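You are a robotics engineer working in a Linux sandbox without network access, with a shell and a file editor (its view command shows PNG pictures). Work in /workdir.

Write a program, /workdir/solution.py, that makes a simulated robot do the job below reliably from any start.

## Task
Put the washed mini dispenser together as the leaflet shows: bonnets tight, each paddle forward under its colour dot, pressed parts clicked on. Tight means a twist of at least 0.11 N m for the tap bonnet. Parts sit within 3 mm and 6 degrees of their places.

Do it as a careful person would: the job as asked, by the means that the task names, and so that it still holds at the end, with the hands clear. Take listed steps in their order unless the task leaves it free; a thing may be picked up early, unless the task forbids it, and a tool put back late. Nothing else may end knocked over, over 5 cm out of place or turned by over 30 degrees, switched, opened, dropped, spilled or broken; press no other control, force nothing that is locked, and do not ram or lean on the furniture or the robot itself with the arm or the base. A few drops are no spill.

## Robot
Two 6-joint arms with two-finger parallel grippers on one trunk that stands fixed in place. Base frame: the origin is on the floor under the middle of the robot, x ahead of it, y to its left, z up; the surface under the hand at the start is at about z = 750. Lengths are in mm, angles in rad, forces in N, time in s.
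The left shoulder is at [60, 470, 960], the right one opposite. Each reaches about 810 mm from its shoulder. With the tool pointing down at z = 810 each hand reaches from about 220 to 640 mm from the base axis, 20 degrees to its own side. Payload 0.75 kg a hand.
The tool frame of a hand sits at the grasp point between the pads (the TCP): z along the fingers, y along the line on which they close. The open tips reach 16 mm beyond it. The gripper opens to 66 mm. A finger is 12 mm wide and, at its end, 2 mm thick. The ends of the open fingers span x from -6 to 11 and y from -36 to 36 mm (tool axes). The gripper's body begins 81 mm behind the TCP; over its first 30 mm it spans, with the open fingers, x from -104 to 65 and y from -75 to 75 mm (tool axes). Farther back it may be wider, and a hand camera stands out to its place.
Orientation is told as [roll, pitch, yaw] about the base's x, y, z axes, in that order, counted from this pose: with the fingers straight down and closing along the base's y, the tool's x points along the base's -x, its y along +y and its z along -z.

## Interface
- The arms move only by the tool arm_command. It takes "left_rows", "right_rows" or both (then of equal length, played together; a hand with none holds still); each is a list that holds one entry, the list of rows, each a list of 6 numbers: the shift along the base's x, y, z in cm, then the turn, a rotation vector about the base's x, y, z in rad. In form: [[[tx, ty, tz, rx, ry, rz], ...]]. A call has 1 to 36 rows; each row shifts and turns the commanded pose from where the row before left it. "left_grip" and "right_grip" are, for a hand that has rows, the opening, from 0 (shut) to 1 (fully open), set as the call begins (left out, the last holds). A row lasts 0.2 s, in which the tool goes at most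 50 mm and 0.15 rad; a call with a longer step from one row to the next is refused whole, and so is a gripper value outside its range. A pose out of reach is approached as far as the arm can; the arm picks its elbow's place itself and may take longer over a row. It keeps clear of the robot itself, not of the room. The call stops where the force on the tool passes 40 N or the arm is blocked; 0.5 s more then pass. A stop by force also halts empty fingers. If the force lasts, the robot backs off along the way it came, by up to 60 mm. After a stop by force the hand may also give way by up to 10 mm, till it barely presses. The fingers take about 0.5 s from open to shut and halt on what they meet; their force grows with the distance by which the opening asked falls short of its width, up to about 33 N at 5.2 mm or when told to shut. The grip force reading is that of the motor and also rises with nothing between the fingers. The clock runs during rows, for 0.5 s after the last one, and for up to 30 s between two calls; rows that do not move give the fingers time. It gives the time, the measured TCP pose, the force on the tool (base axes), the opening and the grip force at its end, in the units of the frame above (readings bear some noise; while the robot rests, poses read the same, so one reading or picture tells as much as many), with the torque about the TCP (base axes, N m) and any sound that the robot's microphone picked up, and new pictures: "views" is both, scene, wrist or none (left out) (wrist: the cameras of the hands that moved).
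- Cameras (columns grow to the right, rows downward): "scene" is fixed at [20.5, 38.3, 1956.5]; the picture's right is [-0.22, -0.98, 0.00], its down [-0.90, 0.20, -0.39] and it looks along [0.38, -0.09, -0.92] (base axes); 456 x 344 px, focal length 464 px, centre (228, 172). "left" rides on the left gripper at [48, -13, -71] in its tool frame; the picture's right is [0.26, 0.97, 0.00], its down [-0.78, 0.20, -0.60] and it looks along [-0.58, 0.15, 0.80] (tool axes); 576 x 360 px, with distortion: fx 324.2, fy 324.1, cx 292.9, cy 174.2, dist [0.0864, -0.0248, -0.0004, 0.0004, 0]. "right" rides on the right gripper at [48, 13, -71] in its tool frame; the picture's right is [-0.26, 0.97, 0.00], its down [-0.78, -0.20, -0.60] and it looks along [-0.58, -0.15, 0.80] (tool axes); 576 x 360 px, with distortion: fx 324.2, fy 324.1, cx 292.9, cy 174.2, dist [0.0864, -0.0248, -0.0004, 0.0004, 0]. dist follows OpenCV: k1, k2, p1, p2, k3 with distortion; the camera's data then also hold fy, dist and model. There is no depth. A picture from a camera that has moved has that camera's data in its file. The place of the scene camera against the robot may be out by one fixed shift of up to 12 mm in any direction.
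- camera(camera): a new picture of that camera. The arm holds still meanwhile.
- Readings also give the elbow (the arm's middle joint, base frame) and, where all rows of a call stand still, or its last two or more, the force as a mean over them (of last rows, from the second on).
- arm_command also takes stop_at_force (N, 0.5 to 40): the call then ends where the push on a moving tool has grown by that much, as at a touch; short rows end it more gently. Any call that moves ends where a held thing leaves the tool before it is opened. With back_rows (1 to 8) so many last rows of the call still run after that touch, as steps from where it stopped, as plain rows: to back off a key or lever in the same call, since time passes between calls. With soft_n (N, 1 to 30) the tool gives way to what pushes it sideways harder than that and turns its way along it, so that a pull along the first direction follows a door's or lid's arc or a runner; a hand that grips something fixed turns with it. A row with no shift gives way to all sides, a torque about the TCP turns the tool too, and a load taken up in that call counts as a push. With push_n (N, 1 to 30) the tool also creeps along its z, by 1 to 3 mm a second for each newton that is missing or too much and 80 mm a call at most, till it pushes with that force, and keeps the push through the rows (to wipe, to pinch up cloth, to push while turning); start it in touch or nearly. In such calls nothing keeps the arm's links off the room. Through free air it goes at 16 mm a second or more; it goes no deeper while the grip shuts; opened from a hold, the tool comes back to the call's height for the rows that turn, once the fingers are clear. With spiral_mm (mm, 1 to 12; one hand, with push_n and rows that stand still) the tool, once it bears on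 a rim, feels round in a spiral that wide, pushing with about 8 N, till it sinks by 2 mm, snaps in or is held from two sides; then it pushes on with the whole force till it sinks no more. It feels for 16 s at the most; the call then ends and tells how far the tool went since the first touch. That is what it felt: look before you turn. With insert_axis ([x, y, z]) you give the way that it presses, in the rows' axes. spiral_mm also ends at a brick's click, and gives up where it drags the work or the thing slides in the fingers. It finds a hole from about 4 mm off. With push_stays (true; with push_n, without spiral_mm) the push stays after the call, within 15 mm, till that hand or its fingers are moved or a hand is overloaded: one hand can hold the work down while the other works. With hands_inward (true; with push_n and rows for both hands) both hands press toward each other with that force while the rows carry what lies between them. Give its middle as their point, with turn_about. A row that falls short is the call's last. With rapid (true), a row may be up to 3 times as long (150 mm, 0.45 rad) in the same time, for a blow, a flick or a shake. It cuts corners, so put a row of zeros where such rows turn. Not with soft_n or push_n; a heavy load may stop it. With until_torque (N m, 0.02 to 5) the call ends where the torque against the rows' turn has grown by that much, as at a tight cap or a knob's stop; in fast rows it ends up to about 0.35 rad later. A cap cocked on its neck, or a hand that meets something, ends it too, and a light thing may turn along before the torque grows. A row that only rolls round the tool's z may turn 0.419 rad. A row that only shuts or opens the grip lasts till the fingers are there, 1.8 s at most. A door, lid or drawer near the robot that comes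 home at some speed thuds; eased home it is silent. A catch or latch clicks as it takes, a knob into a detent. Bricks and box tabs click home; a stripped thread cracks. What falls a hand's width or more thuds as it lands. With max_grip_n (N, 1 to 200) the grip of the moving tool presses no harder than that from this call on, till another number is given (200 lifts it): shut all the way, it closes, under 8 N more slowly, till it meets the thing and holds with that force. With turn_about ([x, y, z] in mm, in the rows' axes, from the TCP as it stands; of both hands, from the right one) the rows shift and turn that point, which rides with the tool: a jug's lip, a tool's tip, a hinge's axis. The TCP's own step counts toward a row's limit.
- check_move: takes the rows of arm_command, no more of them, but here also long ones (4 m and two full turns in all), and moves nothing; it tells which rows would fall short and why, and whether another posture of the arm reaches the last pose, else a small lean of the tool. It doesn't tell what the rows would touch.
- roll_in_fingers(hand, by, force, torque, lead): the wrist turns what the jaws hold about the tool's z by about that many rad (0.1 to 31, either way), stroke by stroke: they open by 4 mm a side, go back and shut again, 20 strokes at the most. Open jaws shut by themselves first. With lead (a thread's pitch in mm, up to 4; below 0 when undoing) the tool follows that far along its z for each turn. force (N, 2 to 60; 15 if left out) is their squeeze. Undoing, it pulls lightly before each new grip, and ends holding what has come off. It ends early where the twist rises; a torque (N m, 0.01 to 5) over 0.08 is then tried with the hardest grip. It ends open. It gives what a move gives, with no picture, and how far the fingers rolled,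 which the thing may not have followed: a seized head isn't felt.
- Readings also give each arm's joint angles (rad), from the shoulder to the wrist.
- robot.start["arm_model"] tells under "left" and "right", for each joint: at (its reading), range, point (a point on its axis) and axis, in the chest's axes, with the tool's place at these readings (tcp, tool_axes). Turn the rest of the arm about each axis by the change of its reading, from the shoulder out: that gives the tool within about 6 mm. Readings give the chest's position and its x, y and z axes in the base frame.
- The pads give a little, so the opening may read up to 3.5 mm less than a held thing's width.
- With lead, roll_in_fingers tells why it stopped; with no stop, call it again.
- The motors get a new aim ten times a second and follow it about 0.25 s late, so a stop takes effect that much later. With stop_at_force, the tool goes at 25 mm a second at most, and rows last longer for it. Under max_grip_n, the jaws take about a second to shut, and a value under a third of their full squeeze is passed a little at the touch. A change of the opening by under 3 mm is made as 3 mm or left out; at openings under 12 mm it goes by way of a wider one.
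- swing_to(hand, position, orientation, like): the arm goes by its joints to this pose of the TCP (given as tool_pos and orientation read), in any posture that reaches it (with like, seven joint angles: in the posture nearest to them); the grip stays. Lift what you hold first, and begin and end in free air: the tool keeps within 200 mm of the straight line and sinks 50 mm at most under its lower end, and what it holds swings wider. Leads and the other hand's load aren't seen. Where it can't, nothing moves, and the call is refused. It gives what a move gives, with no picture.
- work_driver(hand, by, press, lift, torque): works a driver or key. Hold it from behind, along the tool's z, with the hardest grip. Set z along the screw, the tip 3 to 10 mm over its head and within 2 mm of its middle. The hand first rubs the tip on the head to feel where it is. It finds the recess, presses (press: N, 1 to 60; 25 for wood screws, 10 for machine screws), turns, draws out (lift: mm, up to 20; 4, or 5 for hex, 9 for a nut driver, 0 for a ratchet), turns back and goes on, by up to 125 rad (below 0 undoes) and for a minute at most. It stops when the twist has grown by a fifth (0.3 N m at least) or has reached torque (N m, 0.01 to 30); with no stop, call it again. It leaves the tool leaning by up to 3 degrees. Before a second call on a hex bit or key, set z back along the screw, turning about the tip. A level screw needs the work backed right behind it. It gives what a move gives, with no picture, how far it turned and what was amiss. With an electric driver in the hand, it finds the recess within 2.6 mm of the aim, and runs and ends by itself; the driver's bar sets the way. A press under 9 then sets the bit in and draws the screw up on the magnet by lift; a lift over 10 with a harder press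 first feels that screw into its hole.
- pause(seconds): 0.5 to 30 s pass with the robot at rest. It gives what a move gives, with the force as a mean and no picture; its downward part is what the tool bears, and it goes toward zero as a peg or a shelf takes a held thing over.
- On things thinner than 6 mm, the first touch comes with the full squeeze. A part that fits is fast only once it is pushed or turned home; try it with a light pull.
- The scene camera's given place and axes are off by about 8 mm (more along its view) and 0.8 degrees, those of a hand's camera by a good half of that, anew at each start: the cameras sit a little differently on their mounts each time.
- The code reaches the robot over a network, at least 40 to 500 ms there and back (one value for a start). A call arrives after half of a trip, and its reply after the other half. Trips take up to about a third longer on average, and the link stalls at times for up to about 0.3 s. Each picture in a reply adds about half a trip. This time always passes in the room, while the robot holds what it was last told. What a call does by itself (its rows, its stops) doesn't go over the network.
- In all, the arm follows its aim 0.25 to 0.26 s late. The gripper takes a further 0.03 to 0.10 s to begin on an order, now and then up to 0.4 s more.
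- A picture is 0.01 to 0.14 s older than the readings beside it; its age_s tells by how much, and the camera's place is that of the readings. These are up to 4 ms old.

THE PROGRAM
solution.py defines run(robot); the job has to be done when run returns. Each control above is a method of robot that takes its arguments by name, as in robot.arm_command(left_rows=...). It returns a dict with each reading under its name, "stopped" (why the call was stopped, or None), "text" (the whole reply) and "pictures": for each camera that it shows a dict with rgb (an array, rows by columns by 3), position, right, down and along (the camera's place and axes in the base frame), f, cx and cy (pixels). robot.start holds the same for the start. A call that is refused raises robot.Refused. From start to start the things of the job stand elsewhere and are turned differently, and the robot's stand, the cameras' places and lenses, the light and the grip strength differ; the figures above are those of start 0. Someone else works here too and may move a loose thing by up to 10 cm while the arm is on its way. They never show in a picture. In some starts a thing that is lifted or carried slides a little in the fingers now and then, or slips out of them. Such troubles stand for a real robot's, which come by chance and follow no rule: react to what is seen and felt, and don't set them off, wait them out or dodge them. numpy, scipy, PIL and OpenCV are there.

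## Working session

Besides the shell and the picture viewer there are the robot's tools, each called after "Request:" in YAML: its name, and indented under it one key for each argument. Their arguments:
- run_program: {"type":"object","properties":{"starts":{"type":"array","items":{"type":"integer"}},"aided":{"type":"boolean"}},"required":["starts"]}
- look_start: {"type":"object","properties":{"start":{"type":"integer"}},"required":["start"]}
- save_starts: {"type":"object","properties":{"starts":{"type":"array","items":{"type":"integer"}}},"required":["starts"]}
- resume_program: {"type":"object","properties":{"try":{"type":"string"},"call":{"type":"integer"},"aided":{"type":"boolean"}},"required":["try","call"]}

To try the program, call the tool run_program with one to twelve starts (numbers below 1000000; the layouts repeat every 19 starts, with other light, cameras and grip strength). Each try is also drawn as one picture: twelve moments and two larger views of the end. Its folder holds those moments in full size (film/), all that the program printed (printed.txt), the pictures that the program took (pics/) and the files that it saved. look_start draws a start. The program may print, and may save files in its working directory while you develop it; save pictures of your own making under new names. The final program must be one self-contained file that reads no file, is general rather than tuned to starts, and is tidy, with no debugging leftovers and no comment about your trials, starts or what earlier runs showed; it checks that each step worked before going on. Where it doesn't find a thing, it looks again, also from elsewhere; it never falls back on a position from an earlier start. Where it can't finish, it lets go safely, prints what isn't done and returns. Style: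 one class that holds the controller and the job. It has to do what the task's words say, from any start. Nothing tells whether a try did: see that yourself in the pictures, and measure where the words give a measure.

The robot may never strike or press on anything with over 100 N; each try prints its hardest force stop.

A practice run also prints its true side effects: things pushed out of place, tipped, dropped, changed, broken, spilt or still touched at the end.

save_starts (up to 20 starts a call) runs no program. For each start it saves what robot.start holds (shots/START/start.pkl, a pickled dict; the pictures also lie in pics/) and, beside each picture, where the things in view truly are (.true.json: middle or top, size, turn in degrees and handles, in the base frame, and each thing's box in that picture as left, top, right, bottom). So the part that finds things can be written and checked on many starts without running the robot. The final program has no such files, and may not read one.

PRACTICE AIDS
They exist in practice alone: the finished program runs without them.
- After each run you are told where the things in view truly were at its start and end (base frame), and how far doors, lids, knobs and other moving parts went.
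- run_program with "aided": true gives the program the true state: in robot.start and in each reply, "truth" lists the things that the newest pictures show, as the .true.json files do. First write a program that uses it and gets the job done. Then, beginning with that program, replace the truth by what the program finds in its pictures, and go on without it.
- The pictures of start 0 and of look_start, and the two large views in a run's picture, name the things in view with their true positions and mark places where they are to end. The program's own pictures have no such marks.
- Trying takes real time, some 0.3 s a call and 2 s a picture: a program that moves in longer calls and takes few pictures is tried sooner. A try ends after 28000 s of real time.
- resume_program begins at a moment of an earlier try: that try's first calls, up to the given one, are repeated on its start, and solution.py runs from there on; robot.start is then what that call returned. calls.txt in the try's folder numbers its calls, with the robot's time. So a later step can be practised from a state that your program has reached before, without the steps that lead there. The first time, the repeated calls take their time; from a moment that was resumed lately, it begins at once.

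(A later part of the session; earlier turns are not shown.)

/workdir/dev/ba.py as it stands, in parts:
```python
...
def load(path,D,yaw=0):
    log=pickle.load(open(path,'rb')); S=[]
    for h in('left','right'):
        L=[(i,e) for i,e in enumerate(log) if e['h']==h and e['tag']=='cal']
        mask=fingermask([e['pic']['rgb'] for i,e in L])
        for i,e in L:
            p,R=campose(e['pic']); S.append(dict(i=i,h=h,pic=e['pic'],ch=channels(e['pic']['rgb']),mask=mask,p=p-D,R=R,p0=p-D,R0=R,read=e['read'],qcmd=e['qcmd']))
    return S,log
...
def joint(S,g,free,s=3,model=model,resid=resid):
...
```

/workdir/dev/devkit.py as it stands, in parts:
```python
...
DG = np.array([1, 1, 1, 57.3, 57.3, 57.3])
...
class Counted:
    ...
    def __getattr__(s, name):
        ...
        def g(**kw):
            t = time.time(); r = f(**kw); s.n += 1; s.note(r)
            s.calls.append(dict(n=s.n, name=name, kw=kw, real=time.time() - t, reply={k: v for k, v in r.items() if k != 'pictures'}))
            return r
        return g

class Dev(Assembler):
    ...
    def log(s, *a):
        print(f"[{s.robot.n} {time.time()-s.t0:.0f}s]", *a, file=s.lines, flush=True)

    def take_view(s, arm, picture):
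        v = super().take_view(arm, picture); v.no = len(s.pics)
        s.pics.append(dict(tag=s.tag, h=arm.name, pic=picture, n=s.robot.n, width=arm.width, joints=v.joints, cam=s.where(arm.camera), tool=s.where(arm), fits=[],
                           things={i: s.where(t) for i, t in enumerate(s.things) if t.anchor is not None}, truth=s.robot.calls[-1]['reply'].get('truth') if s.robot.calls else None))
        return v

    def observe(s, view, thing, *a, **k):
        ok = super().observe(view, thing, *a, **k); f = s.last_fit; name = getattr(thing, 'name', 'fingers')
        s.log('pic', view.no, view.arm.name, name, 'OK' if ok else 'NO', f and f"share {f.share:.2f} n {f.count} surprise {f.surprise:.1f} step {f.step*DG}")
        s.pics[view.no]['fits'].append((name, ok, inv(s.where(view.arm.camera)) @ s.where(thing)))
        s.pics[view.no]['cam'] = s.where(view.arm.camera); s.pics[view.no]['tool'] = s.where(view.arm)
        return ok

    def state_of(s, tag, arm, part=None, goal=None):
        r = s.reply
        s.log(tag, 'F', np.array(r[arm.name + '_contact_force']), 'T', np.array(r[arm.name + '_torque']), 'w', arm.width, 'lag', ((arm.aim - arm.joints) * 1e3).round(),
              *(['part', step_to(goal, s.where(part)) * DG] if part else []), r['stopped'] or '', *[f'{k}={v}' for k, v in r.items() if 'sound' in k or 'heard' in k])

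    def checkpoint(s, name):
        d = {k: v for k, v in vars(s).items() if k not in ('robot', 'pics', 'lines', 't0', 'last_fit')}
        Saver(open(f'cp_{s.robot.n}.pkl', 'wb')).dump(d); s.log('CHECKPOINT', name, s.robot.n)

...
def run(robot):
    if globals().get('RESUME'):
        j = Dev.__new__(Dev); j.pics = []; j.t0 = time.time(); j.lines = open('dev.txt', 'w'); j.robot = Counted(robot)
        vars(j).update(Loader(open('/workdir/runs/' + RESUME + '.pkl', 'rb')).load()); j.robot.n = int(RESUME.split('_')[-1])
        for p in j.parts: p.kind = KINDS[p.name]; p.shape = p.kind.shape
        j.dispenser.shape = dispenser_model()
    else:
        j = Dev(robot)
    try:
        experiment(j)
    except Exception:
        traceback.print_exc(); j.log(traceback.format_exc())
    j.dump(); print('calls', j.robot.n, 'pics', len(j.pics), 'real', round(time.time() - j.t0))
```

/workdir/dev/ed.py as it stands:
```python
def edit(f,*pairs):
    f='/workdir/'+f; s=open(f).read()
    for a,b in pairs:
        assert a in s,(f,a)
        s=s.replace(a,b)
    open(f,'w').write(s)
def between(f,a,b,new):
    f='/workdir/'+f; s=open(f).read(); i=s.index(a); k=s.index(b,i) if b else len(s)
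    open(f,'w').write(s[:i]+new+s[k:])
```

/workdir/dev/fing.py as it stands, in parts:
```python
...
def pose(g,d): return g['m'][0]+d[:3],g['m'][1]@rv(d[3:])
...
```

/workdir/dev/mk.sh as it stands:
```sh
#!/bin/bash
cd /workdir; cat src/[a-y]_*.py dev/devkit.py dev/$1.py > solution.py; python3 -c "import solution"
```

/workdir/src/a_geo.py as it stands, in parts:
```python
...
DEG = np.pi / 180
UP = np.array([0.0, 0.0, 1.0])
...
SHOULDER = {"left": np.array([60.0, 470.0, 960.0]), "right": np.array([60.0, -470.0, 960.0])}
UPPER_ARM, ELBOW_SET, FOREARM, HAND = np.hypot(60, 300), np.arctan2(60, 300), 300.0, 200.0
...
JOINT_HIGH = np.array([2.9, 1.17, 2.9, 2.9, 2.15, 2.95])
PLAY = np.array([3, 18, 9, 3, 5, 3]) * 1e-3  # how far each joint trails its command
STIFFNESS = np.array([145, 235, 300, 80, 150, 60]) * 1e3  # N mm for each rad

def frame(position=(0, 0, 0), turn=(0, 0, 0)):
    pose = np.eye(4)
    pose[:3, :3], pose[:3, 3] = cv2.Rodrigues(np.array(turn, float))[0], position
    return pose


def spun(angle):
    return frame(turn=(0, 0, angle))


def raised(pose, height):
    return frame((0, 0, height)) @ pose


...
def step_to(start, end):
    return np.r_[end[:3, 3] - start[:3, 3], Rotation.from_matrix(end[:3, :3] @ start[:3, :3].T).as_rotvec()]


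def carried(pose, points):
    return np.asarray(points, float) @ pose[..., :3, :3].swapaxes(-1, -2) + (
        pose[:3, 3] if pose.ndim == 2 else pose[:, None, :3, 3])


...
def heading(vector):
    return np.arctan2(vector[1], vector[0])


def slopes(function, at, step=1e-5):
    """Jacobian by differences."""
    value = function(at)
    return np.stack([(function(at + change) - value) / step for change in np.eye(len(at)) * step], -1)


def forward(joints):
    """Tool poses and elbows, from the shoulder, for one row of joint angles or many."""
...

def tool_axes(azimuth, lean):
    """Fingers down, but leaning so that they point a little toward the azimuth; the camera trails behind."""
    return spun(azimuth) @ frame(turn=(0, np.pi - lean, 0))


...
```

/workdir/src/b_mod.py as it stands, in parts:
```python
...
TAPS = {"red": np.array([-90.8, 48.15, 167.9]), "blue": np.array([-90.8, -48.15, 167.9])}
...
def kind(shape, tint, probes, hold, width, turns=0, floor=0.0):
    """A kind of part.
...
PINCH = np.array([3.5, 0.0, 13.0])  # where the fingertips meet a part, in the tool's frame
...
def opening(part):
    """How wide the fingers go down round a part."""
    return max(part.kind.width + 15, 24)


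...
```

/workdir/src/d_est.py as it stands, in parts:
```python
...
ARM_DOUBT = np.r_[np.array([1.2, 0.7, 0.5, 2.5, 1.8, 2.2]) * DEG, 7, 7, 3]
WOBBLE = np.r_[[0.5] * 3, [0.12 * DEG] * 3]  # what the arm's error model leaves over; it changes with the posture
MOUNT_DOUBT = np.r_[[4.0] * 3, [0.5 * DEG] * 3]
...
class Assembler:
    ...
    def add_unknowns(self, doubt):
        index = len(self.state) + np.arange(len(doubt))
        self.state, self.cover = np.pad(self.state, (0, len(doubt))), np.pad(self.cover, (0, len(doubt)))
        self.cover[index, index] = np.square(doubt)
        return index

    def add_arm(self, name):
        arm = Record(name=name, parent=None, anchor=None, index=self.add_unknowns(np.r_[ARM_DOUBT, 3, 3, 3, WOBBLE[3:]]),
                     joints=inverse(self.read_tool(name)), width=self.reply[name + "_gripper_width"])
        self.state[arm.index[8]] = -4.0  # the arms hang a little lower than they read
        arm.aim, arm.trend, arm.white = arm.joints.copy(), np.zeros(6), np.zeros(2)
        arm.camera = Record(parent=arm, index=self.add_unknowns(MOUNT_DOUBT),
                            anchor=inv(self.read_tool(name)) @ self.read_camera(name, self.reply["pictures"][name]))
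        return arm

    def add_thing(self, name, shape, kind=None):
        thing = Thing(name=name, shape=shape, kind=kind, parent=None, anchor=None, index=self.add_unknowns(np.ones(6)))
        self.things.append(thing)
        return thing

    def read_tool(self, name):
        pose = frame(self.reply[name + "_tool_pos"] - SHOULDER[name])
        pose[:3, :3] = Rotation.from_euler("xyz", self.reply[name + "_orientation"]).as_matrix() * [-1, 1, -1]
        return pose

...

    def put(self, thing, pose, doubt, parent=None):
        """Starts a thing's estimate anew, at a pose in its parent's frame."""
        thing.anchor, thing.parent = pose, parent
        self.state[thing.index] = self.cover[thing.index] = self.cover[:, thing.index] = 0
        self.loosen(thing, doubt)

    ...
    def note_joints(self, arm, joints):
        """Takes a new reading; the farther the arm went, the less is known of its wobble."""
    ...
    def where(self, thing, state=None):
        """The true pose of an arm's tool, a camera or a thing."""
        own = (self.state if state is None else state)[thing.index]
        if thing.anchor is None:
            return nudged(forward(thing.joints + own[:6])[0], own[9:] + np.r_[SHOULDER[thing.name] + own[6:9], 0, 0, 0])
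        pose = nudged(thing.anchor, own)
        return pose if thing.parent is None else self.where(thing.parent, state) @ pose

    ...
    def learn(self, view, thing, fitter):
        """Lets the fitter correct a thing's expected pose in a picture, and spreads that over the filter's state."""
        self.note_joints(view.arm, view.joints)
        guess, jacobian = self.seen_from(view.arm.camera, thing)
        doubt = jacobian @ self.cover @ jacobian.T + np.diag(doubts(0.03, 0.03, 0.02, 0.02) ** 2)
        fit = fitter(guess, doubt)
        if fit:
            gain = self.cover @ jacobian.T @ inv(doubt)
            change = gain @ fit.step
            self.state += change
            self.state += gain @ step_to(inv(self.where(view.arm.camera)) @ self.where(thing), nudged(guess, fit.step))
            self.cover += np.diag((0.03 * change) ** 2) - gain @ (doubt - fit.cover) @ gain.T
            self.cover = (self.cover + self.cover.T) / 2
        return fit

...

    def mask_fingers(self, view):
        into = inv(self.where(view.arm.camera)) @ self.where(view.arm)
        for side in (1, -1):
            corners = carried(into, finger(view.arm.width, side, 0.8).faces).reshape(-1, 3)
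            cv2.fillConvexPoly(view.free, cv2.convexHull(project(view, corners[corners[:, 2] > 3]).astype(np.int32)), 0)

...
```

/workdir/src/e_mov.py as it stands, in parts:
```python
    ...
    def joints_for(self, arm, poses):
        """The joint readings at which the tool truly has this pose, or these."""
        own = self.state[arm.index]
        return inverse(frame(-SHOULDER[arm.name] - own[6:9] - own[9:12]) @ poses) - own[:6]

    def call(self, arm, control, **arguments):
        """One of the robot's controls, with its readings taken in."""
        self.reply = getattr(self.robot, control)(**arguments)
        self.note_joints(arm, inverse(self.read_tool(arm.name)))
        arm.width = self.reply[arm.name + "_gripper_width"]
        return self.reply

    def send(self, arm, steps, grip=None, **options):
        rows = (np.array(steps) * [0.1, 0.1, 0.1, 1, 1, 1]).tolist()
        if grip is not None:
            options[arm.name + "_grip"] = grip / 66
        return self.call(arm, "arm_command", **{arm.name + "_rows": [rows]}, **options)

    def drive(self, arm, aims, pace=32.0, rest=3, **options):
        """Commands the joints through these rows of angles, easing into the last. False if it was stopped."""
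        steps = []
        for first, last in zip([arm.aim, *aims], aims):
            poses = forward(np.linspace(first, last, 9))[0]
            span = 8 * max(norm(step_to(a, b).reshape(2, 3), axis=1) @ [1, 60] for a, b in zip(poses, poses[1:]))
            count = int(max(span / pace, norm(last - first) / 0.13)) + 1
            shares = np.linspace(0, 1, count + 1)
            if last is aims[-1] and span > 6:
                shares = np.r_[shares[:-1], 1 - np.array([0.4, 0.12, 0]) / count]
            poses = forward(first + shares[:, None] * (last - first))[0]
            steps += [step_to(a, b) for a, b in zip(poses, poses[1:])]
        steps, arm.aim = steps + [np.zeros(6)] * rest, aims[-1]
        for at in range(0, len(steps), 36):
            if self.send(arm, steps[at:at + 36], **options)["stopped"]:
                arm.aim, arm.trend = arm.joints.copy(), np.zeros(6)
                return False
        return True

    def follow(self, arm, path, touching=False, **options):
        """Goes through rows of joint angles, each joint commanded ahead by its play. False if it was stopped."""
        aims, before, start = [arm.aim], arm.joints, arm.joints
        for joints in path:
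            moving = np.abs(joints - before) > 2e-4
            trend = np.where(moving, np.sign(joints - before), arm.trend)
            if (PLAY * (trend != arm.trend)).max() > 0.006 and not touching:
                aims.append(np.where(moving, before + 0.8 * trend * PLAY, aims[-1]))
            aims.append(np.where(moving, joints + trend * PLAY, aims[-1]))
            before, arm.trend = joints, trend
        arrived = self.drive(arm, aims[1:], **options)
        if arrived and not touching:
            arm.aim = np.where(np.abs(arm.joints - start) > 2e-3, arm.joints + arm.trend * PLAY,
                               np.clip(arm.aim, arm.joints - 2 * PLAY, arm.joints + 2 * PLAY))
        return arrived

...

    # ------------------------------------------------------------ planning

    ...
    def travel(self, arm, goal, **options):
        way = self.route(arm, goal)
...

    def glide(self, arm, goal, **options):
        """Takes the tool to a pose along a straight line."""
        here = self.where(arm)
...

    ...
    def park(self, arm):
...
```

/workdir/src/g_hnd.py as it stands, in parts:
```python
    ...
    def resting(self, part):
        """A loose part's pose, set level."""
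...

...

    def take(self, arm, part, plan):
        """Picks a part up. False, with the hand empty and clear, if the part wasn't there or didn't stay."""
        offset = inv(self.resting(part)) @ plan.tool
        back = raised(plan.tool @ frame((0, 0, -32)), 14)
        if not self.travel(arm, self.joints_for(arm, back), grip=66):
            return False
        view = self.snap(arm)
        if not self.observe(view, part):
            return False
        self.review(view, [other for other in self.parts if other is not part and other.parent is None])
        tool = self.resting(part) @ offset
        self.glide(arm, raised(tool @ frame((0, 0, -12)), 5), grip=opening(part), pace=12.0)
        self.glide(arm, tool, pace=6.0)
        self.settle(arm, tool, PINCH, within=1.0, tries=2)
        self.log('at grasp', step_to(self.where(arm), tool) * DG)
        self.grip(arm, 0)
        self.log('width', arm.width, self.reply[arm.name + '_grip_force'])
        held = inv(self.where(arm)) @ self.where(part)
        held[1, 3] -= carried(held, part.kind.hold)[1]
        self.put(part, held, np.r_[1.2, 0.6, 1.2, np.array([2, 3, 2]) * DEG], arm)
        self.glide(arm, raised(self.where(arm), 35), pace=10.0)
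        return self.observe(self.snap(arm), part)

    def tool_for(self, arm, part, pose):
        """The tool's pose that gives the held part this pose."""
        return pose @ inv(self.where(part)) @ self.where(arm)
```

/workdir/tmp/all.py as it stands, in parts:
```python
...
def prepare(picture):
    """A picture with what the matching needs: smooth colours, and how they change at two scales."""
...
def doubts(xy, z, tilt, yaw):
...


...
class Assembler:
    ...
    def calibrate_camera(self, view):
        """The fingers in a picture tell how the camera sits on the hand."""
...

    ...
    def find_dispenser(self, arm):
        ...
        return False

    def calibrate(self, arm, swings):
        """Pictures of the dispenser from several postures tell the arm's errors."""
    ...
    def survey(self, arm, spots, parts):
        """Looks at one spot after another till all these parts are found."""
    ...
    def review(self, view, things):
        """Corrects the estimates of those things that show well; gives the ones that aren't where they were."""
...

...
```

```bash
cd /workdir; cp -r src src_ctx3; python3 - <<'E'
exec(open('dev/ed.py').read())
edit('src/a_geo.py',
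 ("PLAY = np.array([3, 18, 9, 3, 5, 3]) * 1e-3  # how far each joint trails its command",
  "PLAY = np.array([3, 18, 8.5, 2.5, 4, 2.5]) * 1e-3  # how far each joint trails its command"),
 ("def tool_axes(", '''def sag(joints):
    """How far the arm's weight turns the joints past their command."""
    reach = UPPER_ARM * np.sin(joints[1] + ELBOW_SET) + FOREARM * np.sin(joints[1] + joints[2])
    return np.array([0, 5e-5 * reach, 3e-3, 0, 0, 0])


def tool_axes('''))
between('src/d_est.py','    def add_arm(','    def add_thing(','''    def add_arm(self, name):
        arm = Record(name=name, parent=None, anchor=None, index=self.add_unknowns(np.r_[ARM_DOUBT, 3, 3, 3, WOBBLE[3:]]),
                     joints=self.read_joints(name), width=self.reply[name + "_gripper_width"])
        self.state[arm.index[8]] = -4.0  # the arms hang a little lower than they read
        arm.aim, arm.bias, arm.trend, arm.white = arm.joints - sag(arm.joints), np.zeros(6), np.zeros(6), np.zeros(2)
        picture = self.reply["pictures"][name]
        axes = Rotation.from_matrix(np.array([picture["right"], picture["down"], picture["along"]]).T).as_rotvec()
        arm.camera = Record(parent=arm, index=self.add_unknowns(MOUNT_DOUBT),
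                            anchor=inv(forward(arm.joints)[0]) @ frame(picture["position"] - SHOULDER[name], axes))
        return arm

''')
between('src/d_est.py','    def read_tool(','    def put(','''    def read_joints(self, name):
        return np.delete(self.reply[name + "_joint angles"], 2)

''')
edit('src/d_est.py',
 ("        self.note_joints(view.arm, view.joints)\n        guess,","        guess,"))
between('src/d_est.py','    def take_view(','    def mask_fingers(','''    def take_view(self, arm):
        view = prepare(self.reply["pictures"][arm.name])
        view.arm = arm
        return view

    def snap(self, arm):
        self.send(arm, np.zeros((1, 6)), views="wrist")
        view = self.take_view(arm)
        self.mask_fingers(view)
        return view

''')
between('src/e_mov.py','    def call(','    # ------------------------------------------------------------ planning','''    def send(self, arm, steps, grip=None, **options):
        """One call of the arm, with its readings taken in."""
        options[arm.name + "_rows"] = [(np.array(steps) * [0.1, 0.1, 0.1, 1, 1, 1]).tolist()]
        if grip is not None:
            options[arm.name + "_grip"] = grip / 66
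        self.reply = self.robot.arm_command(**options)
        self.note_joints(arm, self.read_joints(arm.name))
        arm.width = self.reply[arm.name + "_gripper_width"]
        if self.reply["stopped"]:
            arm.aim, arm.bias, arm.trend = arm.joints.copy(), np.zeros(6), np.zeros(6)
        return not self.reply["stopped"]

    def drive(self, arm, aims, pace=32.0, rest=2, **options):
        """Commands the joints through these rows of angles, easing into the last. False if it was stopped."""
        steps = []
        for first, last in zip([arm.aim, *aims], aims):
            poses = forward(np.linspace(first, last, 9))[0]
            span = 8 * max(norm(step_to(a, b).reshape(2, 3), axis=1) @ [1, 60] for a, b in zip(poses, poses[1:]))
            count = int(max(span / pace, norm(last - first) / 0.13)) + 1
            shares = np.linspace(0, 1, count + 1)
            if last is aims[-1] and span > 6:
                shares = np.r_[shares[:-1], 1 - np.array([0.4, 0.12, 0]) / count]
            poses = forward(first + shares[:, None] * (last - first))[0]
            steps += [step_to(a, b) for a, b in zip(poses, poses[1:])]
        steps, arm.aim = steps + [np.zeros(6)] * rest, aims[-1]
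        return all(self.send(arm, steps[at:at + 36], **options) for at in range(0, len(steps), 36))

    def holding(self, arm, joints):
        """The command that holds the joints at these angles without leaning on their friction."""
        return joints - sag(joints) + arm.bias

    def follow(self, arm, path, **options):
        """Goes through rows of joint angles, each joint commanded ahead by its play. False if it was stopped."""
        aims, before, went = [], arm.joints, np.zeros(6)
        for joints in path:
            trend = np.where(np.abs(joints - before) > 0.1 * PLAY, np.sign(joints - before), 0)
            if (PLAY * np.abs(trend - arm.trend)).max() > 0.012:
                aims.append(self.holding(arm, before) + 0.7 * trend * PLAY)
            aims.append(self.holding(arm, joints) + trend * PLAY)
            went = np.where(trend == arm.trend, went, 0) + np.abs(joints - before)
            before, arm.trend = joints, trend
        arrived = self.drive(arm, aims, **options)
        if arrived:
            arm.bias = arm.bias + 0.4 * np.clip(before - arm.joints, -0.012, 0.012) * (went > 0.02)
        return arrived

    def relax(self, arm):
        """Takes the push off the tool, and leaves it where it is."""
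        arm.trend = np.zeros(6)
        return self.drive(arm, [self.holding(arm, arm.joints)], pace=8.0, rest=1)

    def leverage(self, arm, point):
        """How a point of the tool shifts with each joint."""
        return slopes(lambda q: carried(forward(q)[0], point), arm.joints + self.state[arm.index[:6]])

    def steer(self, arm, point, place, force=(0, 0, 0), **options):
        """Aims a point of the tool at a place no higher than it is, to push with that force there.

        Only the shoulder and the wrist turn: the other joints slip too coarsely for fine work.
        """
        lever, change, used = self.leverage(arm, point), np.zeros(6), [1, 3, 4]
        error = place - carried(self.where(arm), point)
        change[used] = np.linalg.solve(lever[:, used], error)
        if change[1] < 1e-3:
            change[1], change[3:5] = 0, np.linalg.solve(lever[:2, 3:5], error[:2])
        change[3:5] *= np.abs(change[3:5]) > 1.8e-3
        trend = np.sign(change)
        trend[1] = 1 if change[1] or norm(force) else 0.4
        aim = self.holding(arm, arm.joints + change) + trend * PLAY + lever.T @ force / STIFFNESS
        aims = [aim] if arm.trend[1] > 0 else [np.where(np.arange(6) == 1, min(aim[1], self.holding(arm, arm.joints)[1] + 0.01), arm.aim), aim]
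        arm.trend = trend
        return self.drive(arm, aims, **{"pace": 3.0, **options})

    def settle(self, arm, point, place, within=0.5, tries=5):
        """Steers till the point is over the place; gives how far to the side it still is."""
        for attempt in range(tries + 1):
            error = place - carried(self.where(arm), point)
            if (norm(error[:2]) < within and error[2] > -1.5) or attempt == tries:
                return norm(error[:2])
            self.steer(arm, point, place)

    def grip(self, arm, width, **options):
        return self.send(arm, np.zeros((1, 6)), grip=width, **options)

''')
edit('dev/devkit.py',
 ("def take_view(s, arm, picture):\n        v = super().take_view(arm, picture);","def take_view(s, arm):\n        v = super().take_view(arm); picture = s.reply['pictures'][arm.name];"),
 ("joints=v.joints,","joints=arm.joints,"),
 ("((arm.aim - arm.joints) * 1e3).round()","((arm.aim - s.holding(arm, arm.joints)) * 1e3).round()"))
E
grep -n "sound\|heard" -r runs/*/printed.txt | head; python3 - <<'E'
import pickle
L=pickle.load(open('/workdir/runs/012_start0/log.pkl','rb'))
ks=set()
for c in L['calls']: ks|=set(c['reply'])
print(ks)
for c in L['calls']:
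    t=c['reply']['text']
    for l in t.split('\n'):
        if not any(l.startswith(p) for p in ('t:','left_','right_','chest','right joints','left joints')): print(c['n'],l[:150])
E
```

```text
{'chest position', 'chest axes', "left joints allow a turn about the tool's z of", 'left_contact_force', 'right_orientation', 'right_torque', 'right_tool_pos', 'right_joint angles', 't', 'left_gripper_width', 'right_elbow', 'right_grip_force', 'truth', "right joints allow a turn about the tool's z of", 'right_mean force', 'left_torque', 'taken', 'right_contact_force', 'left_mean force', 'left_orientation', 'left_elbow', 'stopped', 'text', 'left_grip_force', 'left_tool_pos', 'right_gripper_width', 'left_joint angles'}
3 taken
5 taken
7 taken
9 taken
11 taken
13 taken
15 taken
17 taken
19 taken
21 taken
27 taken
29 taken
31 taken
41 taken
46 taken
48 taken
55 taken
57 taken
59 taken
69 taken
74 taken
```

```bash
cd /workdir; python3 - <<'E'
exec(open('dev/ed.py').read())
edit('src/e_mov.py',
('''    def leverage(self, arm, point):
        """How a point of the tool shifts with each joint."""
        return slopes(lambda q: carried(forward(q)[0], point), arm.joints + self.state[arm.index[:6]])
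''','''    def leverage(self, arm, joints, point):
        """How a point of the tool shifts with each joint."""
        return slopes(lambda q: carried(forward(q)[0], point), joints + self.state[arm.index[:6]])

    def above(self, arm, tool, point, height):
        """The joint angles from which steering a point of the tool down that far gives this pose."""
        joints = self.joints_for(arm, tool)
        joints[FINE] += np.linalg.solve(self.leverage(arm, joints, point)[:, FINE], height * UP)
        return joints
'''),
("lever, change, used = self.leverage(arm, point), np.zeros(6), [1, 3, 4]","lever, change = self.leverage(arm, arm.joints, point), np.zeros(6)"),
("change[used] = np.linalg.solve(lever[:, used], error)","change[FINE] = np.linalg.solve(lever[:, FINE], error)"))
edit('src/a_geo.py',("STIFFNESS = ","FINE = [1, 3, 4]  # the joints that do fine work\nSTIFFNESS = "))
between('src/g_hnd.py','    def take(','    def tool_for(','''    def take(self, arm, part, plan):
        """Picks a part up. False, with the hand empty and clear, if the part wasn't there or didn't stay."""
        offset = inv(self.resting(part)) @ plan.tool
        back = raised(plan.tool @ frame((0, 0, -32)), 14)
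        if not self.travel(arm, self.joints_for(arm, back), grip=66):
            return False
        view = self.snap(arm)
        if not self.observe(view, part):
            return False
        self.review(view, [other for other in self.parts if other is not part and other.parent is None])
        tool = self.resting(part) @ offset
        self.follow(arm, [self.above(arm, tool, PINCH, 16)], grip=opening(part), pace=12.0)
        self.steer(arm, PINCH, carried(tool, PINCH) + 2 * UP)
        self.settle(arm, PINCH, carried(tool, PINCH), within=1.0, tries=2)
        self.log('at grasp', step_to(self.where(arm), tool) * DG)
        self.grip(arm, 0, max_grip_n=SQUEEZE.get(part.name, 200))
        self.log('width', arm.width, self.reply[arm.name + '_grip_force'])
        held = inv(self.where(arm)) @ self.where(part)
        held[1, 3] -= carried(held, part.kind.hold)[1]
        self.put(part, held, np.r_[1.2, 0.6, 1.2, np.array([2, 3, 2]) * DEG], arm)
        self.glide(arm, raised(self.where(arm), 35), pace=10.0)
        return self.observe(self.snap(arm), part)

''')
edit('src/b_mod.py',("LEANS = ",'SQUEEZE = {"plunger": 8, "spring": 8}\nLEANS = '))
edit('dev/devkit.py',("*[f'{k}={v}' for k, v in r.items() if 'sound' in k or 'heard' in k])","'')"),
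("            return r\n        return g","""            for l in r['text'].split('\\n'):
                if s.owner and not l.startswith(('t:', 'left_', 'right_', 'chest', 'right joints', 'left joints', 'taken')): s.owner.log('   >>', l[:300])
            return r
        return g"""),
("    try:\n        experiment(j)","    j.robot.owner = j\n    try:\n        experiment(j)"))
E
cat > dev/x5.py <<'E'
def setup(j):
    R, L = j.right, j.left
    for arm in (R, L): j.calibrate_camera(j.take_view(arm))
    j.log('park', j.park(L))
    j.log('find', j.find_dispenser(R), j.where(j.dispenser)[:3, 3])
    j.calibrate(R, [((-30, 0, 200), 250, 55, 15), ((-70, 0, 170), 220, 30, -45), ((-70, 0, 170), 220, 45, 15), ((-70, 0, 150), 230, 60, -30)])
    D = j.where(j.dispenser); j.put(j.surroundings, D, doubts(.1, .1, .01, .01))
    j.log('survey', j.survey(R, carried(D, [(20, -290, 10), (-120, -230, 10), (-120, -370, 10), (-60, -300, 10), (20, -200, 10), (20, -390, 10)]), j.parts[4:]))
    for p in j.parts:
        if p.anchor is not None: j.log(p.name, (inv(j.where(j.dispenser)) @ j.where(p))[:3, 3])
    j.checkpoint('surveyed')

def over(j, R, part, home, entry):
    """home: seat pose in D; entry: height over the seat where it first meets"""
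    seat = lambda: j.where(j.dispenser) @ home
    plan = j.plan(R, part, j.resting(part), [raised(seat(), entry)]); j.log('plan', plan.merit, j.joints_for(R, plan.tool), np.arccos(-plan.tool[2, 2]) / DEG)
    j.log('take', j.take(R, part, plan))
    spin = inv(seat()) @ plan.goal; home = home @ spun(heading(spin[:2, 0]))
    point = lambda: (inv(j.where(R)) @ j.where(part))[:3, 3]
    tool = lambda h: j.tool_for(R, part, raised(seat(), h))
    j.log('travel', j.travel(R, j.above(R, tool(entry - 3), point(), 28)))
    v = j.snap(R); j.observe(v, part); j.observe(v, j.dispenser); j.state_of('seen', R, part, seat())
    j.follow(R, [j.above(R, tool(entry - 3), point(), 14)], pace=5.0); j.state_of('lower', R, part, seat())
    j.steer(R, point(), seat()[:3, 3] + (entry + 5) * UP); j.state_of('steered', R, part, seat())
    v = j.snap(R); j.observe(v, part); j.observe(v, j.dispenser); j.state_of('seen', R, part, seat())
    for k in range(5):
        j.steer(R, point(), seat()[:3, 3] + (entry + 3) * UP); j.state_of('settle', R, part, seat())
        if norm(step_to(seat(), j.where(part))[:2]) < 0.5: break
    return home, seat, point

def letgo(j, R, part, home):
    j.relax(R); j.state_of('relaxed', R, part, j.where(j.dispenser) @ home)
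    j.grip(R, part.kind.width + 14); j.put(part, home, doubts(1, 4, 2, .1), j.dispenser)
    j.glide(R, raised(j.where(R) @ frame((0, 0, -15)), 25), pace=10.0); j.grip(R, 66)
    v = j.snap(R); j.observe(v, j.dispenser); j.observe(v, part); j.log('rest', step_to(j.where(j.dispenser) @ home, j.where(part)) * DG)

def experiment(j):
    setup(j); R = j.right
    for name, depth, entry in (('plunger', 18, 17), ('spring', 3.6, 38)):
        for part, tap in zip([p for p in j.parts if p.name == name], TAPS.values()):
            home, seat, point = over(j, R, part, frame(tap - depth * UP), entry)
            for h in (entry - 8, entry / 2 - 4, 0):
                j.steer(R, point(), seat()[:3, 3] + h * UP); j.state_of(f'down {h}', R, part, seat())
            j.snap(R)
            letgo(j, R, part, home)
            j.checkpoint('placed')
E
dev/mk.sh x5
```

```text
(no output)
```

Request:
run_program:
  starts: [0,3]
  aided: true

```text
start 0: the program ran to its end; ended at 254 s after 130 calls; force stops 3, the hardest at 40 N; side effects: none; picture: runs/013_start0/film.png
truly, at the start (base frame, mm): mini dispenser middle [501.0, -90.0, 870.0], turned -90.0 degrees; bottle collar middle [400.0, 160.0, 778.0], turned -90.0 degrees; tap plunger middle [343.0, -273.0, 780.0], turned -90.0 degrees; tap spring middle [343.0, -323.0, 763.0], turned -90.0 degrees; tap plunger middle [405.0, -273.0, 780.0], turned -90.0 degrees; tap spring middle [405.0, -323.0, 763.0], turned -90.0 degrees; drip pan middle [563.0, -385.0, 766.0], turned -90.0 degrees; drip grille middle [477.0, -385.0, 769.0], turned -90.0 degrees; tank baffle middle [534.0, 372.0, 770.0], turned 73.0 degrees; bottle spike middle [395.0, 295.0, 773.0], turned -90.0 degrees; air filter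 middle [505.0, 285.0, 764.0], turned -90.0 degrees; tap bonnet middle [343.0, -379.0, 767.0], turned -90.0 degrees; red paddle middle [375.0, -437.0, 764.0], turned -90.0 degrees; tap bonnet middle [405.0, -379.0, 767.0], turned -90.0 degrees; blue paddle middle [375.0, -497.0, 764.0], turned -90.0 degrees; parts tray middle [455.0, 205.0, 756.0], turned -90.0 degrees
truly, at the end (base frame, mm): mini dispenser middle [501.0, -90.0, 870.0], turned -90.0 degrees; bottle collar middle [400.0, 160.0, 778.0], turned -90.0 degrees; tap plunger middle [343.0, -273.0, 780.0], turned -90.0 degrees; tap plunger middle [410.0, -42.0, 926.0], turned -48.0 degrees; tap spring middle [410.0, -41.0, 923.0], turned -49.0 degrees; drip pan middle [563.0, -385.0, 766.0], turned -90.0 degrees; drip grille middle [477.0, -385.0, 769.0], turned -90.0 degrees; tank baffle middle [534.0, 372.0, 770.0], turned 73.0 degrees; bottle spike middle [395.0, 295.0, 773.0], turned -90.0 degrees; air filter middle [505.0, 285.0, 764.0], turned -90.0 degrees; tap bonnet middle [343.0, -379.0, 767.0], turned -90.0 degrees; red paddle middle [375.0, -437.0, 764.0], turned -90.0 degrees; tap bonnet middle [405.0, -379.0, 767.0], turned -90.0 degrees; parts tray middle [455.0, -385.0, 756.0], turned -90.0 degrees; parts tray middle [455.0, 205.0, 756.0], turned -90.0 degrees
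calls 130 pics 34 real 331

start 3: the program ran to its end; ended at 473 s after 173 calls; force stops 9, the hardest at 43 N; side effects: none; picture: runs/013_start3/film.png
truly, at the start (base frame, mm): mini dispenser middle [466.0, -3.0, 870.0], turned -94.0 degrees; bottle collar middle [350.0, 260.0, 778.0], turned -90.0 degrees; tap plunger middle [293.0, -173.0, 780.0], turned -90.0 degrees; tap spring middle [293.0, -223.0, 763.0], turned -90.0 degrees; tap plunger middle [355.0, -173.0, 780.0], turned -90.0 degrees; tap spring middle [355.0, -223.0, 763.0], turned -90.0 degrees; drip pan middle [513.0, -285.0, 766.0], turned -90.0 degrees; drip grille middle [427.0, -285.0, 769.0], turned -90.0 degrees; tank baffle middle [510.0, 465.0, 770.0], turned 167.0 degrees; bottle spike middle [345.0, 395.0, 773.0], turned -90.0 degrees; air filter middle [401.0, 386.0, 764.0], turned -128.0 degrees; tap bonnet middle [293.0, -279.0, 767.0], turned -90.0 degrees; red paddle middle [325.0, -337.0, 764.0], turned -90.0 degrees; tap bonnet middle [355.0, -279.0, 767.0], turned -90.0 degrees; blue paddle middle [325.0, -397.0, 764.0], turned -90.0 degrees; parts tray middle [405.0, -285.0, 756.0], turned -90.0 degrees
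truly, at the end (base frame, mm): mini dispenser middle [488.0, -29.0, 870.0], turned -79.0 degrees; bottle collar middle [350.0, 260.0, 778.0], turned -90.0 degrees; tap plunger middle [293.0, -173.0, 780.0], turned -90.0 degrees; tap plunger middle [408.0, -94.0, 926.0], turned -16.0 degrees; tap spring middle [355.0, -223.0, 763.0], turned -90.0 degrees; drip pan middle [513.0, -285.0, 766.0], turned -90.0 degrees; drip grille middle [427.0, -285.0, 769.0], turned -90.0 degrees; tank baffle middle [510.0, 465.0, 770.0], turned 167.0 degrees; bottle spike middle [345.0, 395.0, 773.0], turned -90.0 degrees; air filter middle [401.0, 386.0, 764.0], turned -128.0 degrees; tap bonnet middle [293.0, -279.0, 767.0], turned -90.0 degrees; tap bonnet middle [355.0, -279.0, 767.0], turned -90.0 degrees; parts tray middle [405.0, -285.0, 756.0], turned -90.0 degrees; leaflet middle [681.0, -345.0, 883.0], turned -87.0 degrees
calls 173 pics 31 real 568
```

```bash
cd /workdir; for r in 013_start0 013_start3; do echo == $r; sed -n '/CHECKPOINT surveyed/,$p' runs/$r/dev.txt | cut -c1-200 | head -75; done
```

```text
== 013_start0
[18 65s] CHECKPOINT surveyed 18
[18 65s] plan 9.394184686302113 [ 0.49  0.36  2.    0.05  0.67 -0.01] 8.000000000000027
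[19 70s]    >> stops so far: 1, the hardest at 40 N
[20 72s]    >> stops so far: 1, the hardest at 40 N
[20 72s] pic 10 right plunger OK share 1.00 n 86 surprise 2.4 step [-1.55  1.13  0.09 -0.12 -0.07 -0.11]
[20 72s] pic 10 right spring OK share 0.79 n 52 surprise 2.1 step [ 0.11 -0.48  0.71 -1.08 -0.13 -0.06]
[21 75s]    >> stops so far: 1, the hardest at 40 N
[22 77s]    >> stops so far: 1, the hardest at 40 N
[23 78s]    >> stops so far: 1, the hardest at 40 N
[24 80s]    >> stops so far: 1, the hardest at 40 N
[24 80s] at grasp [ 1.77 -2.49  0.   -0.14  0.8  -3.05]
[25 83s]    >> stops so far: 1, the hardest at 40 N
[25 83s] width 3.6 10.9
[26 88s]    >> stops so far: 1, the hardest at 40 N
[27 90s]    >> stops so far: 1, the hardest at 40 N
[27 91s] pic 11 right plunger NO share 0.30 n 79 surprise 1.3 step [ 0.5  -0.22  1.31  0.57 -0.21 -0.09]
[27 91s] take False
[28 99s]    >> stops so far: 2, the hardest at 40 N
[28 99s]    >> stopped in row 24 (right hand): the force on the tool passed its limit at 40 N (the readings are from after the stop) (hand on the other arm); the commanded pose is now the measured one
[28 99s] travel False
[29 101s]    >> stops so far: 2, the hardest at 40 N
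[29 101s] pic 12 right plunger NO share 0.41 n 79 surprise 1.3 step [ 0.5  -0.28  1.31  0.6  -0.02  0.06]
[29 102s] pic 12 right dispenser OK share 0.99 n 121 surprise 2.1 step [-0.19  1.09  0.34 -0.23 -0.13 -0.09]
[29 102s] seen F [7.6 8.1 6.5] T [0.25 0.01 0.01] w 3.6 lag [ 0. 27.  2.  0.  0.  0.] part [ 4.6   0.33 90.97  6.25 -4.4  -0.55]  
[30 107s]    >> stops so far: 2, the hardest at 40 N
[30 107s] lower F [-7.7 -8.5 -3.1] T [ 0.16 -0.07  0.02] w 3.6 lag [ 2. 46. -2.  5. -0.  0.] part [-0.95 -2.36 40.89  1.45 -1.82  0.1 ]  
[31 109s]    >> stops so far: 2, the hardest at 40 N
[31 109s] steered F [2.7 2.3 3.5] T [-0.15  0.14  0.02] w 3.6 lag [ 0. 51. -2.  6. -2.  0.] part [ 1.07 -0.11 39.64  1.88 -2.22  0.05]  
[32 111s]    >> stops so far: 2, the hardest at 40 N
[32 111s] pic 13 right plunger NO share 0.37 n 79 surprise 1.2 step [ 0.59 -0.16  1.06  0.18  0.07  0.18]
[32 111s] pic 13 right dispenser OK share 0.92 n 97 surprise 1.7 step [-0.65  0.38  0.19  0.02  0.01 -0.03]
[32 111s] seen F [0.7 1.1 4.7] T [-0.16  0.13  0.  ] w 3.6 lag [ 0. 51. -2.  6. -2.  0.] part [ 0.33 -0.23 39.54  1.9  -2.2   0.04]  
[33 112s]    >> stops so far: 2, the hardest at 40 N
[33 112s] settle F [2.5 2.5 3.2] T [-0.17  0.18  0.01] w 3.6 lag [ 0. 48. -2.  0. -2.  3.] part [ 0.73  0.12 36.28  1.77 -2.13  0.19]  
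[34 113s]    >> stops so far: 2, the hardest at 40 N
[34 113s] settle F [4.2 3.8 4.3] T [-0.1   0.13  0.01] w 3.6 lag [ 0. 47. -5.  4.  3.  0.] part [ 0.5  -0.17 34.74  1.69 -2.06  0.18]  
[35 115s]    >> stops so far: 2, the hardest at 40 N
[35 115s] settle F [4.2 5.2 4.1] T [-0.16  0.12  0.03] w 3.6 lag [ 0. 44. -7.  4.  4.  0.] part [ 0.11 -0.64 32.56  1.57 -1.96  0.17]  
[36 116s]    >> stops so far: 2, the hardest at 40 N
[36 116s] settle F [4.9 5.2 3.6] T [-0.19  0.08  0.03] w 3.6 lag [ 0. 41. -7.  4.  4.  0.] part [ 0.88  0.53 30.67  1.82 -2.11  0.13]  
[37 118s]    >> stops so far: 2, the hardest at 40 N
[37 118s] settle F [-2.2 -3.1 -0.8] T [ 0.2  -0.1  -0.05] w 3.6 lag [ 0. 37. -3.  3.  1.  0.] part [ 0.14 -1.43 29.47  1.37 -1.94  0.15]  
[38 120s]    >> stops so far: 2, the hardest at 40 N
[38 120s] down 9 F [-0.9  0.   1.7] T [-0.03 -0.05  0.02] w 3.6 lag [  0.  53. -13.   5.   9.   0.] part [ 1.22  0.44 24.78  1.7  -2.09  0.08]  
[39 121s]    >> stops so far: 2, the hardest at 40 N
[39 121s] down 4.5 F [2.7 3.5 4.1] T [-0.15  0.1   0.  ] w 3.6 lag [  0.  54. -17.   5.  14.   0.] part [ 0.8  -0.08 19.59  1.57 -1.98  0.03]  
[40 123s]    >> stops so far: 2, the hardest at 40 N
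[40 123s] down 0 F [-0.4 -1.3  2.9] T [-0.16  0.12  0.03] w 3.6 lag [ 0. 51. -4.  5. -2.  0.] part [ 0.94  0.05 17.33  1.53 -1.95  0.01]  
[41 125s]    >> stops so far: 2, the hardest at 40 N
[42 127s]    >> stops so far: 2, the hardest at 40 N
[42 127s] relaxed F [ 6.3  6.5 -1.2] T [-0.11  0.03 -0.02] w 3.6 lag [ 0.  0.  0.  2. -4.  0.] part [ 1.   -0.65 17.25  1.37 -1.96  0.02]  
[43 128s]    >> stops so far: 2, the hardest at 40 N
[44 130s]    >> stops so far: 2, the hardest at 40 N
[45 131s]    >> stops so far: 2, the hardest at 40 N
[46 132s]    >> stops so far: 2, the hardest at 40 N
[46 132s] pic 15 right dispenser OK share 0.99 n 119 surprise 1.5 step [ 0.34  0.15  0.67 -0.06  0.02 -0.09]
[46 132s] pic 15 right plunger OK share 0.98 n 53 surprise 1.4 step [-1.34 -1.15  1.12  0.47 -0.49 -0.55]
[46 132s] rest [ 1.19 -0.55 -1.58 -0.75 -0.43 -0.  ]
[46 132s] CHECKPOINT placed 46
[46 133s] plan 9.84614080421279 [0.58 0.3  2.09 0.05 0.78 0.09] 0.0
[47 138s]    >> stops so far: 2, the hardest at 40 N
[48 140s]    >> stops so far: 2, the hardest at 40 N
[48 140s] pic 16 right plunger OK share 0.96 n 68 surprise 0.4 step [-0.15 -0.   -0.39 -0.11  0.04  0.04]
[48 140s] pic 16 right spring OK share 0.82 n 38 surprise 1.4 step [-0.43  0.1  -0.5  -0.03 -0.18 -0.07]
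[48 140s] pic 16 right spring OK share 0.79 n 42 surprise 1.2 step [-0.1  -0.19  0.18 -0.28 -0.56 -0.4 ]
[48 140s] pic 16 right bonnet OK share 1.00 n 134 surprise 2.2 step [ 0.15 -0.12  1.32 -0.04  0.08 -0.11]
[49 142s]    >> stops so far: 2, the hardest at 40 N
[50 144s]    >> stops so far: 2, the hardest at 40 N
[51 146s]    >> stops so far: 2, the hardest at 40 N
[52 147s]    >> stops so far: 2, the hardest at 40 N
[52 147s] at grasp [ -3.48  -0.51 -13.27   0.76   3.65  -0.12]
[53 148s]    >> stops so far: 2, the hardest at 40 N
[53 148s] width 0.7 0.1
[54 152s]    >> stops so far: 2, the hardest at 40 N
[55 154s]    >> stops so far: 2, the hardest at 40 N
== 013_start3
[20 70s] CHECKPOINT surveyed 20
[20 71s] plan 7.691149833374356 [ 0.99  0.26  2.24 -0.51  0.38  0.89] 21.0
[21 78s]    >> stops so far: 1, the hardest at 40 N
[22 81s]    >> stops so far: 1, the hardest at 40 N
[22 81s] pic 11 right plunger OK share 0.97 n 70 surprise 1.5 step [ 1.06  0.86 -0.63  0.05  0.03  0.1 ]
[22 81s] pic 11 right plunger OK share 1.00 n 72 surprise 0.9 step [ 0.19 -0.06  0.46 -0.35 -0.06  0.01]
[23 87s]    >> stops so far: 1, the hardest at 40 N
[24 93s]    >> stops so far: 1, the hardest at 40 N
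[25 98s]    >> stops so far: 1, the hardest at 40 N
[26 102s]    >> stops so far: 1, the hardest at 40 N
[26 102s] at grasp [-63.48  52.53 -34.99 -24.21  -6.12 -67.14]
[27 103s]    >> stops so far: 1, the hardest at 40 N
[27 103s] width 0.0 25.4
[28 106s]    >> stops so far: 1, the hardest at 40 N
[29 109s]    >> stops so far: 1, the hardest at 40 N
[29 109s] pic 12 right plunger NO share 0.31 n 87 surprise 1.8 step [-0.68 -1.73 -0.79 -1.16  0.15 -1.05]
[29 109s] take False
[29 115s] travel False
[30 120s]    >> stops so far: 1, the hardest at 40 N
[30 120s] pic 13 right plunger NO share 0.35 n 88 surprise 1.9 step [ 0.27 -1.26 -0.53 -1.67  0.01 -2.13]
[30 120s] pic 13 right dispenser NO None
[30 120s] seen F [ 1.8  0.8 -4.2] T [ 0.02 -0.1  -0.11] w 0.0 lag [113. -14. 131. 128. -81. 611.] part [  15.65 -259.66  -98.41   18.78  -18.71  -26.97]  
[31 125s]    >> stops so far: 1, the hardest at 40 N
[32 130s]    >> stops so far: 1, the hardest at 40 N
[33 133s]    >> right hand out of reach, approached as far as the arm can: row 13 (row 13: joint 5 at its end (1 is at the shoulder); short by 3.0 mm and 0.017 rad)
[33 133s]    >> stops so far: 1, the hardest at 40 N
[33 133s] lower F [-5.7 -3.8 -1.1] T [ 0.17 -0.09 -0.12] w 0.0 lag [213.  79. -84.  -0.  96. 817.] part [  -3.16 -118.66    8.34   33.13  -10.95   20.72]  
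[34 136s]    >> right hand out of reach, approached as far as the arm can: row 7 (row 7: joint 5 at its end (1 is at the shoulder); short by 4.0 mm and 0.017 rad)
[34 136s]    >> stops so far: 1, the hardest at 40 N
[35 142s]    >> stops so far: 1, the hardest at 40 N
[35 142s] steered F [-0.1  0.2 -2.1] T [-0.08  0.04  0.18] w 0.0 lag [ 110.   -1.   92.   96. -125.  279.] part [ 51.11 -77.61  35.    57.18 -20.59  22.3 ]  
[36 145s]    >> stops so far: 1, the hardest at 40 N
[36 145s] pic 14 right plunger NO share 0.00 n 90 surprise 1.4 step [ 0.12 -0.65 -0.19 -1.12 -0.27 -2.17]
[36 145s] pic 14 right dispenser OK share 1.00 n 53 surprise 3.2 step [ 3.82  0.26  0.96 -0.14  0.55  0.35]
[36 145s] seen F [-0.2  0.1 -1.5] T [-0.04  0.12  0.17] w 0.0 lag [ 110.   -1.   92.   96. -125.  279.] part [ 52.72 -76.17  36.99  57.59 -20.66  21.91]  
[37 154s]    >> right hand out of reach, approached as far as the arm can: row 34 (row 34: joint 2 at its end (1 is at the shoulder); short by 4.0 mm and 0.017 rad)
[37 154s]    >> stops so far: 1, the hardest at 40 N
[38 155s]    >> stops so far: 1, the hardest at 40 N
[38 155s] settle F [14.1  4.6 -4.3] T [0.05 0.07 0.23] w 0.0 lag [ 119.  129. -167.  162.  -47.  322.] part [ 66.68 -85.72  20.2   81.04 -15.01  14.81]  
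[39 159s]    >> right hand out of reach, approached as far as the arm can: row 18 (row 18: joint 2, 6 at its end (1 is at the shoulder); short by 3.0 mm and 0.017 rad)
[39 159s]    >> stops so far: 1, the hardest at 40 N
[40 162s]    >> right hand out of reach, approached as far as the arm can: row 13 (row 13: joint 2, 6 at its end (1 is at the shoulder); short by 3.0 mm and 0.017 rad)
[40 162s]    >> stops so far: 1, the hardest at 40 N
[41 164s]    >> right hand out of reach, approached as far as the arm can: row 4 (row 4: joint 2, 6 at its end (1 is at the shoulder); short by 4.0 mm and 0.017 rad)
[41 164s]    >> stops so far: 1, the hardest at 40 N
[42 166s]    >> right hand out of reach, approached as far as the arm can: row 3 (row 3: joint 2, 6 at its end (1 is at the shoulder); short by 4.0 mm and 0.017 rad)
[42 166s]    >> stops so far: 1, the hardest at 40 N
[43 167s]    >> right hand out of reach, approached as far as the arm can: row 2 (row 2: joint 2, 6 at its end (1 is at the shoulder); short by 4.0 mm and 0.017 rad)
[43 167s]    >> stops so far: 1, the hardest at 40 N
[43 167s] settle F [1.2 0.5 0.6] T [-0.11  0.    0.06] w 0.0 lag [  52.  807. -239. 1146.   55.   99.] part [ 78.96 -97.84  32.72  90.53 -10.24   1.94]  
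[44 170s]    >> right hand out of reach, approached as far as the arm can: row 7 (row 7: joint 2, 6 at its end (1 is at the shoulder); short by 5.0 mm and 0.017 rad)
[44 170s]    >> stops so far: 1, the hardest at 40 N
[45 171s]    >> right hand out of reach, approached as far as the arm can: row 4 (row 4: joint 2, 6 at its end (1 is at the shoulder); short by 5.0 mm and 0.017 rad)
[45 171s]    >> stops so far: 1, the hardest at 40 N
[46 174s]    >> right hand out of reach, approached as far as the arm can: row 2 (row 2: joint 2, 6 at its end (1 is at the shoulder); short by 5.0 mm and 0.017 rad)
[46 174s]    >> stops so far: 1, the hardest at 40 N
[47 175s]    >> right hand out of reach, approached as far as the arm can: row 3 (row 3: joint 2, 6 at its end (1 is at the shoulder); short by 5.0 mm and 0.017 rad)
[47 175s]    >> stops so far: 1, the hardest at 40 N
[48 177s]    >> right hand out of reach, approached as far as the arm can: row 1 (row 1: joint 2, 6 at its end (1 is at the shoulder); short by 3.0 mm and 0.0 rad)
[48 177s]    >> stops so far: 1, the hardest at 40 N
[49 178s]    >> right hand out of reach, approached as far as the arm can: row 2 (row 2: joint 2, 6 at its end (1 is at the shoulder); short by 5.0 mm and 0.017 rad)
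[49 178s]    >> stops so far: 1, the hardest at 40 N
[50 179s]    >> right hand out of reach, approached as far as the arm can: row 2 (row 2: joint 2, 6 at its end (1 is at the shoulder); short by 6.0 mm and 0.017 rad)
[50 179s]    >> stops so far: 1, the hardest at 40 N
[51 181s]    >> right hand out of reach, approached as far as the arm can: row 2 (row 2: joint 2, 6 at its end (1 is at the shoulder); short by 5.0 mm and 0.017 rad)
[51 181s]    >> stops so far: 1, the hardest at 40 N
[52 182s]    >> right hand out of reach, approached as far as the arm can: row 2 (row 2: joint 6 at its end (1 is at the shoulder); short by 4.0 mm and 0.017 rad)
[52 182s]    >> stops so far: 1, the hardest at 40 N
[53 184s]    >> right hand out of reach, approached as far as the arm can: row 3 (row 3: joint 6 at its end (1 is at the shoulder); short by 4.0 mm and 0.017 rad)
[53 184s]    >> stops so far: 1, the hardest at 40 N
[54 191s]    >> stops so far: 1, the hardest at 40 N
[55 199s]    >> stops so far: 1, the hardest at 40 N
[56 206s]    >> stops so far: 1, the hardest at 40 N
[57 209s]    >> right hand out of reach, approached as far as the arm can: row 12 (row 12: the arm is stretched; short by 4.0 mm and 0.017 rad)
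[57 209s]    >> stops so far: 1, the hardest at 40 N
```

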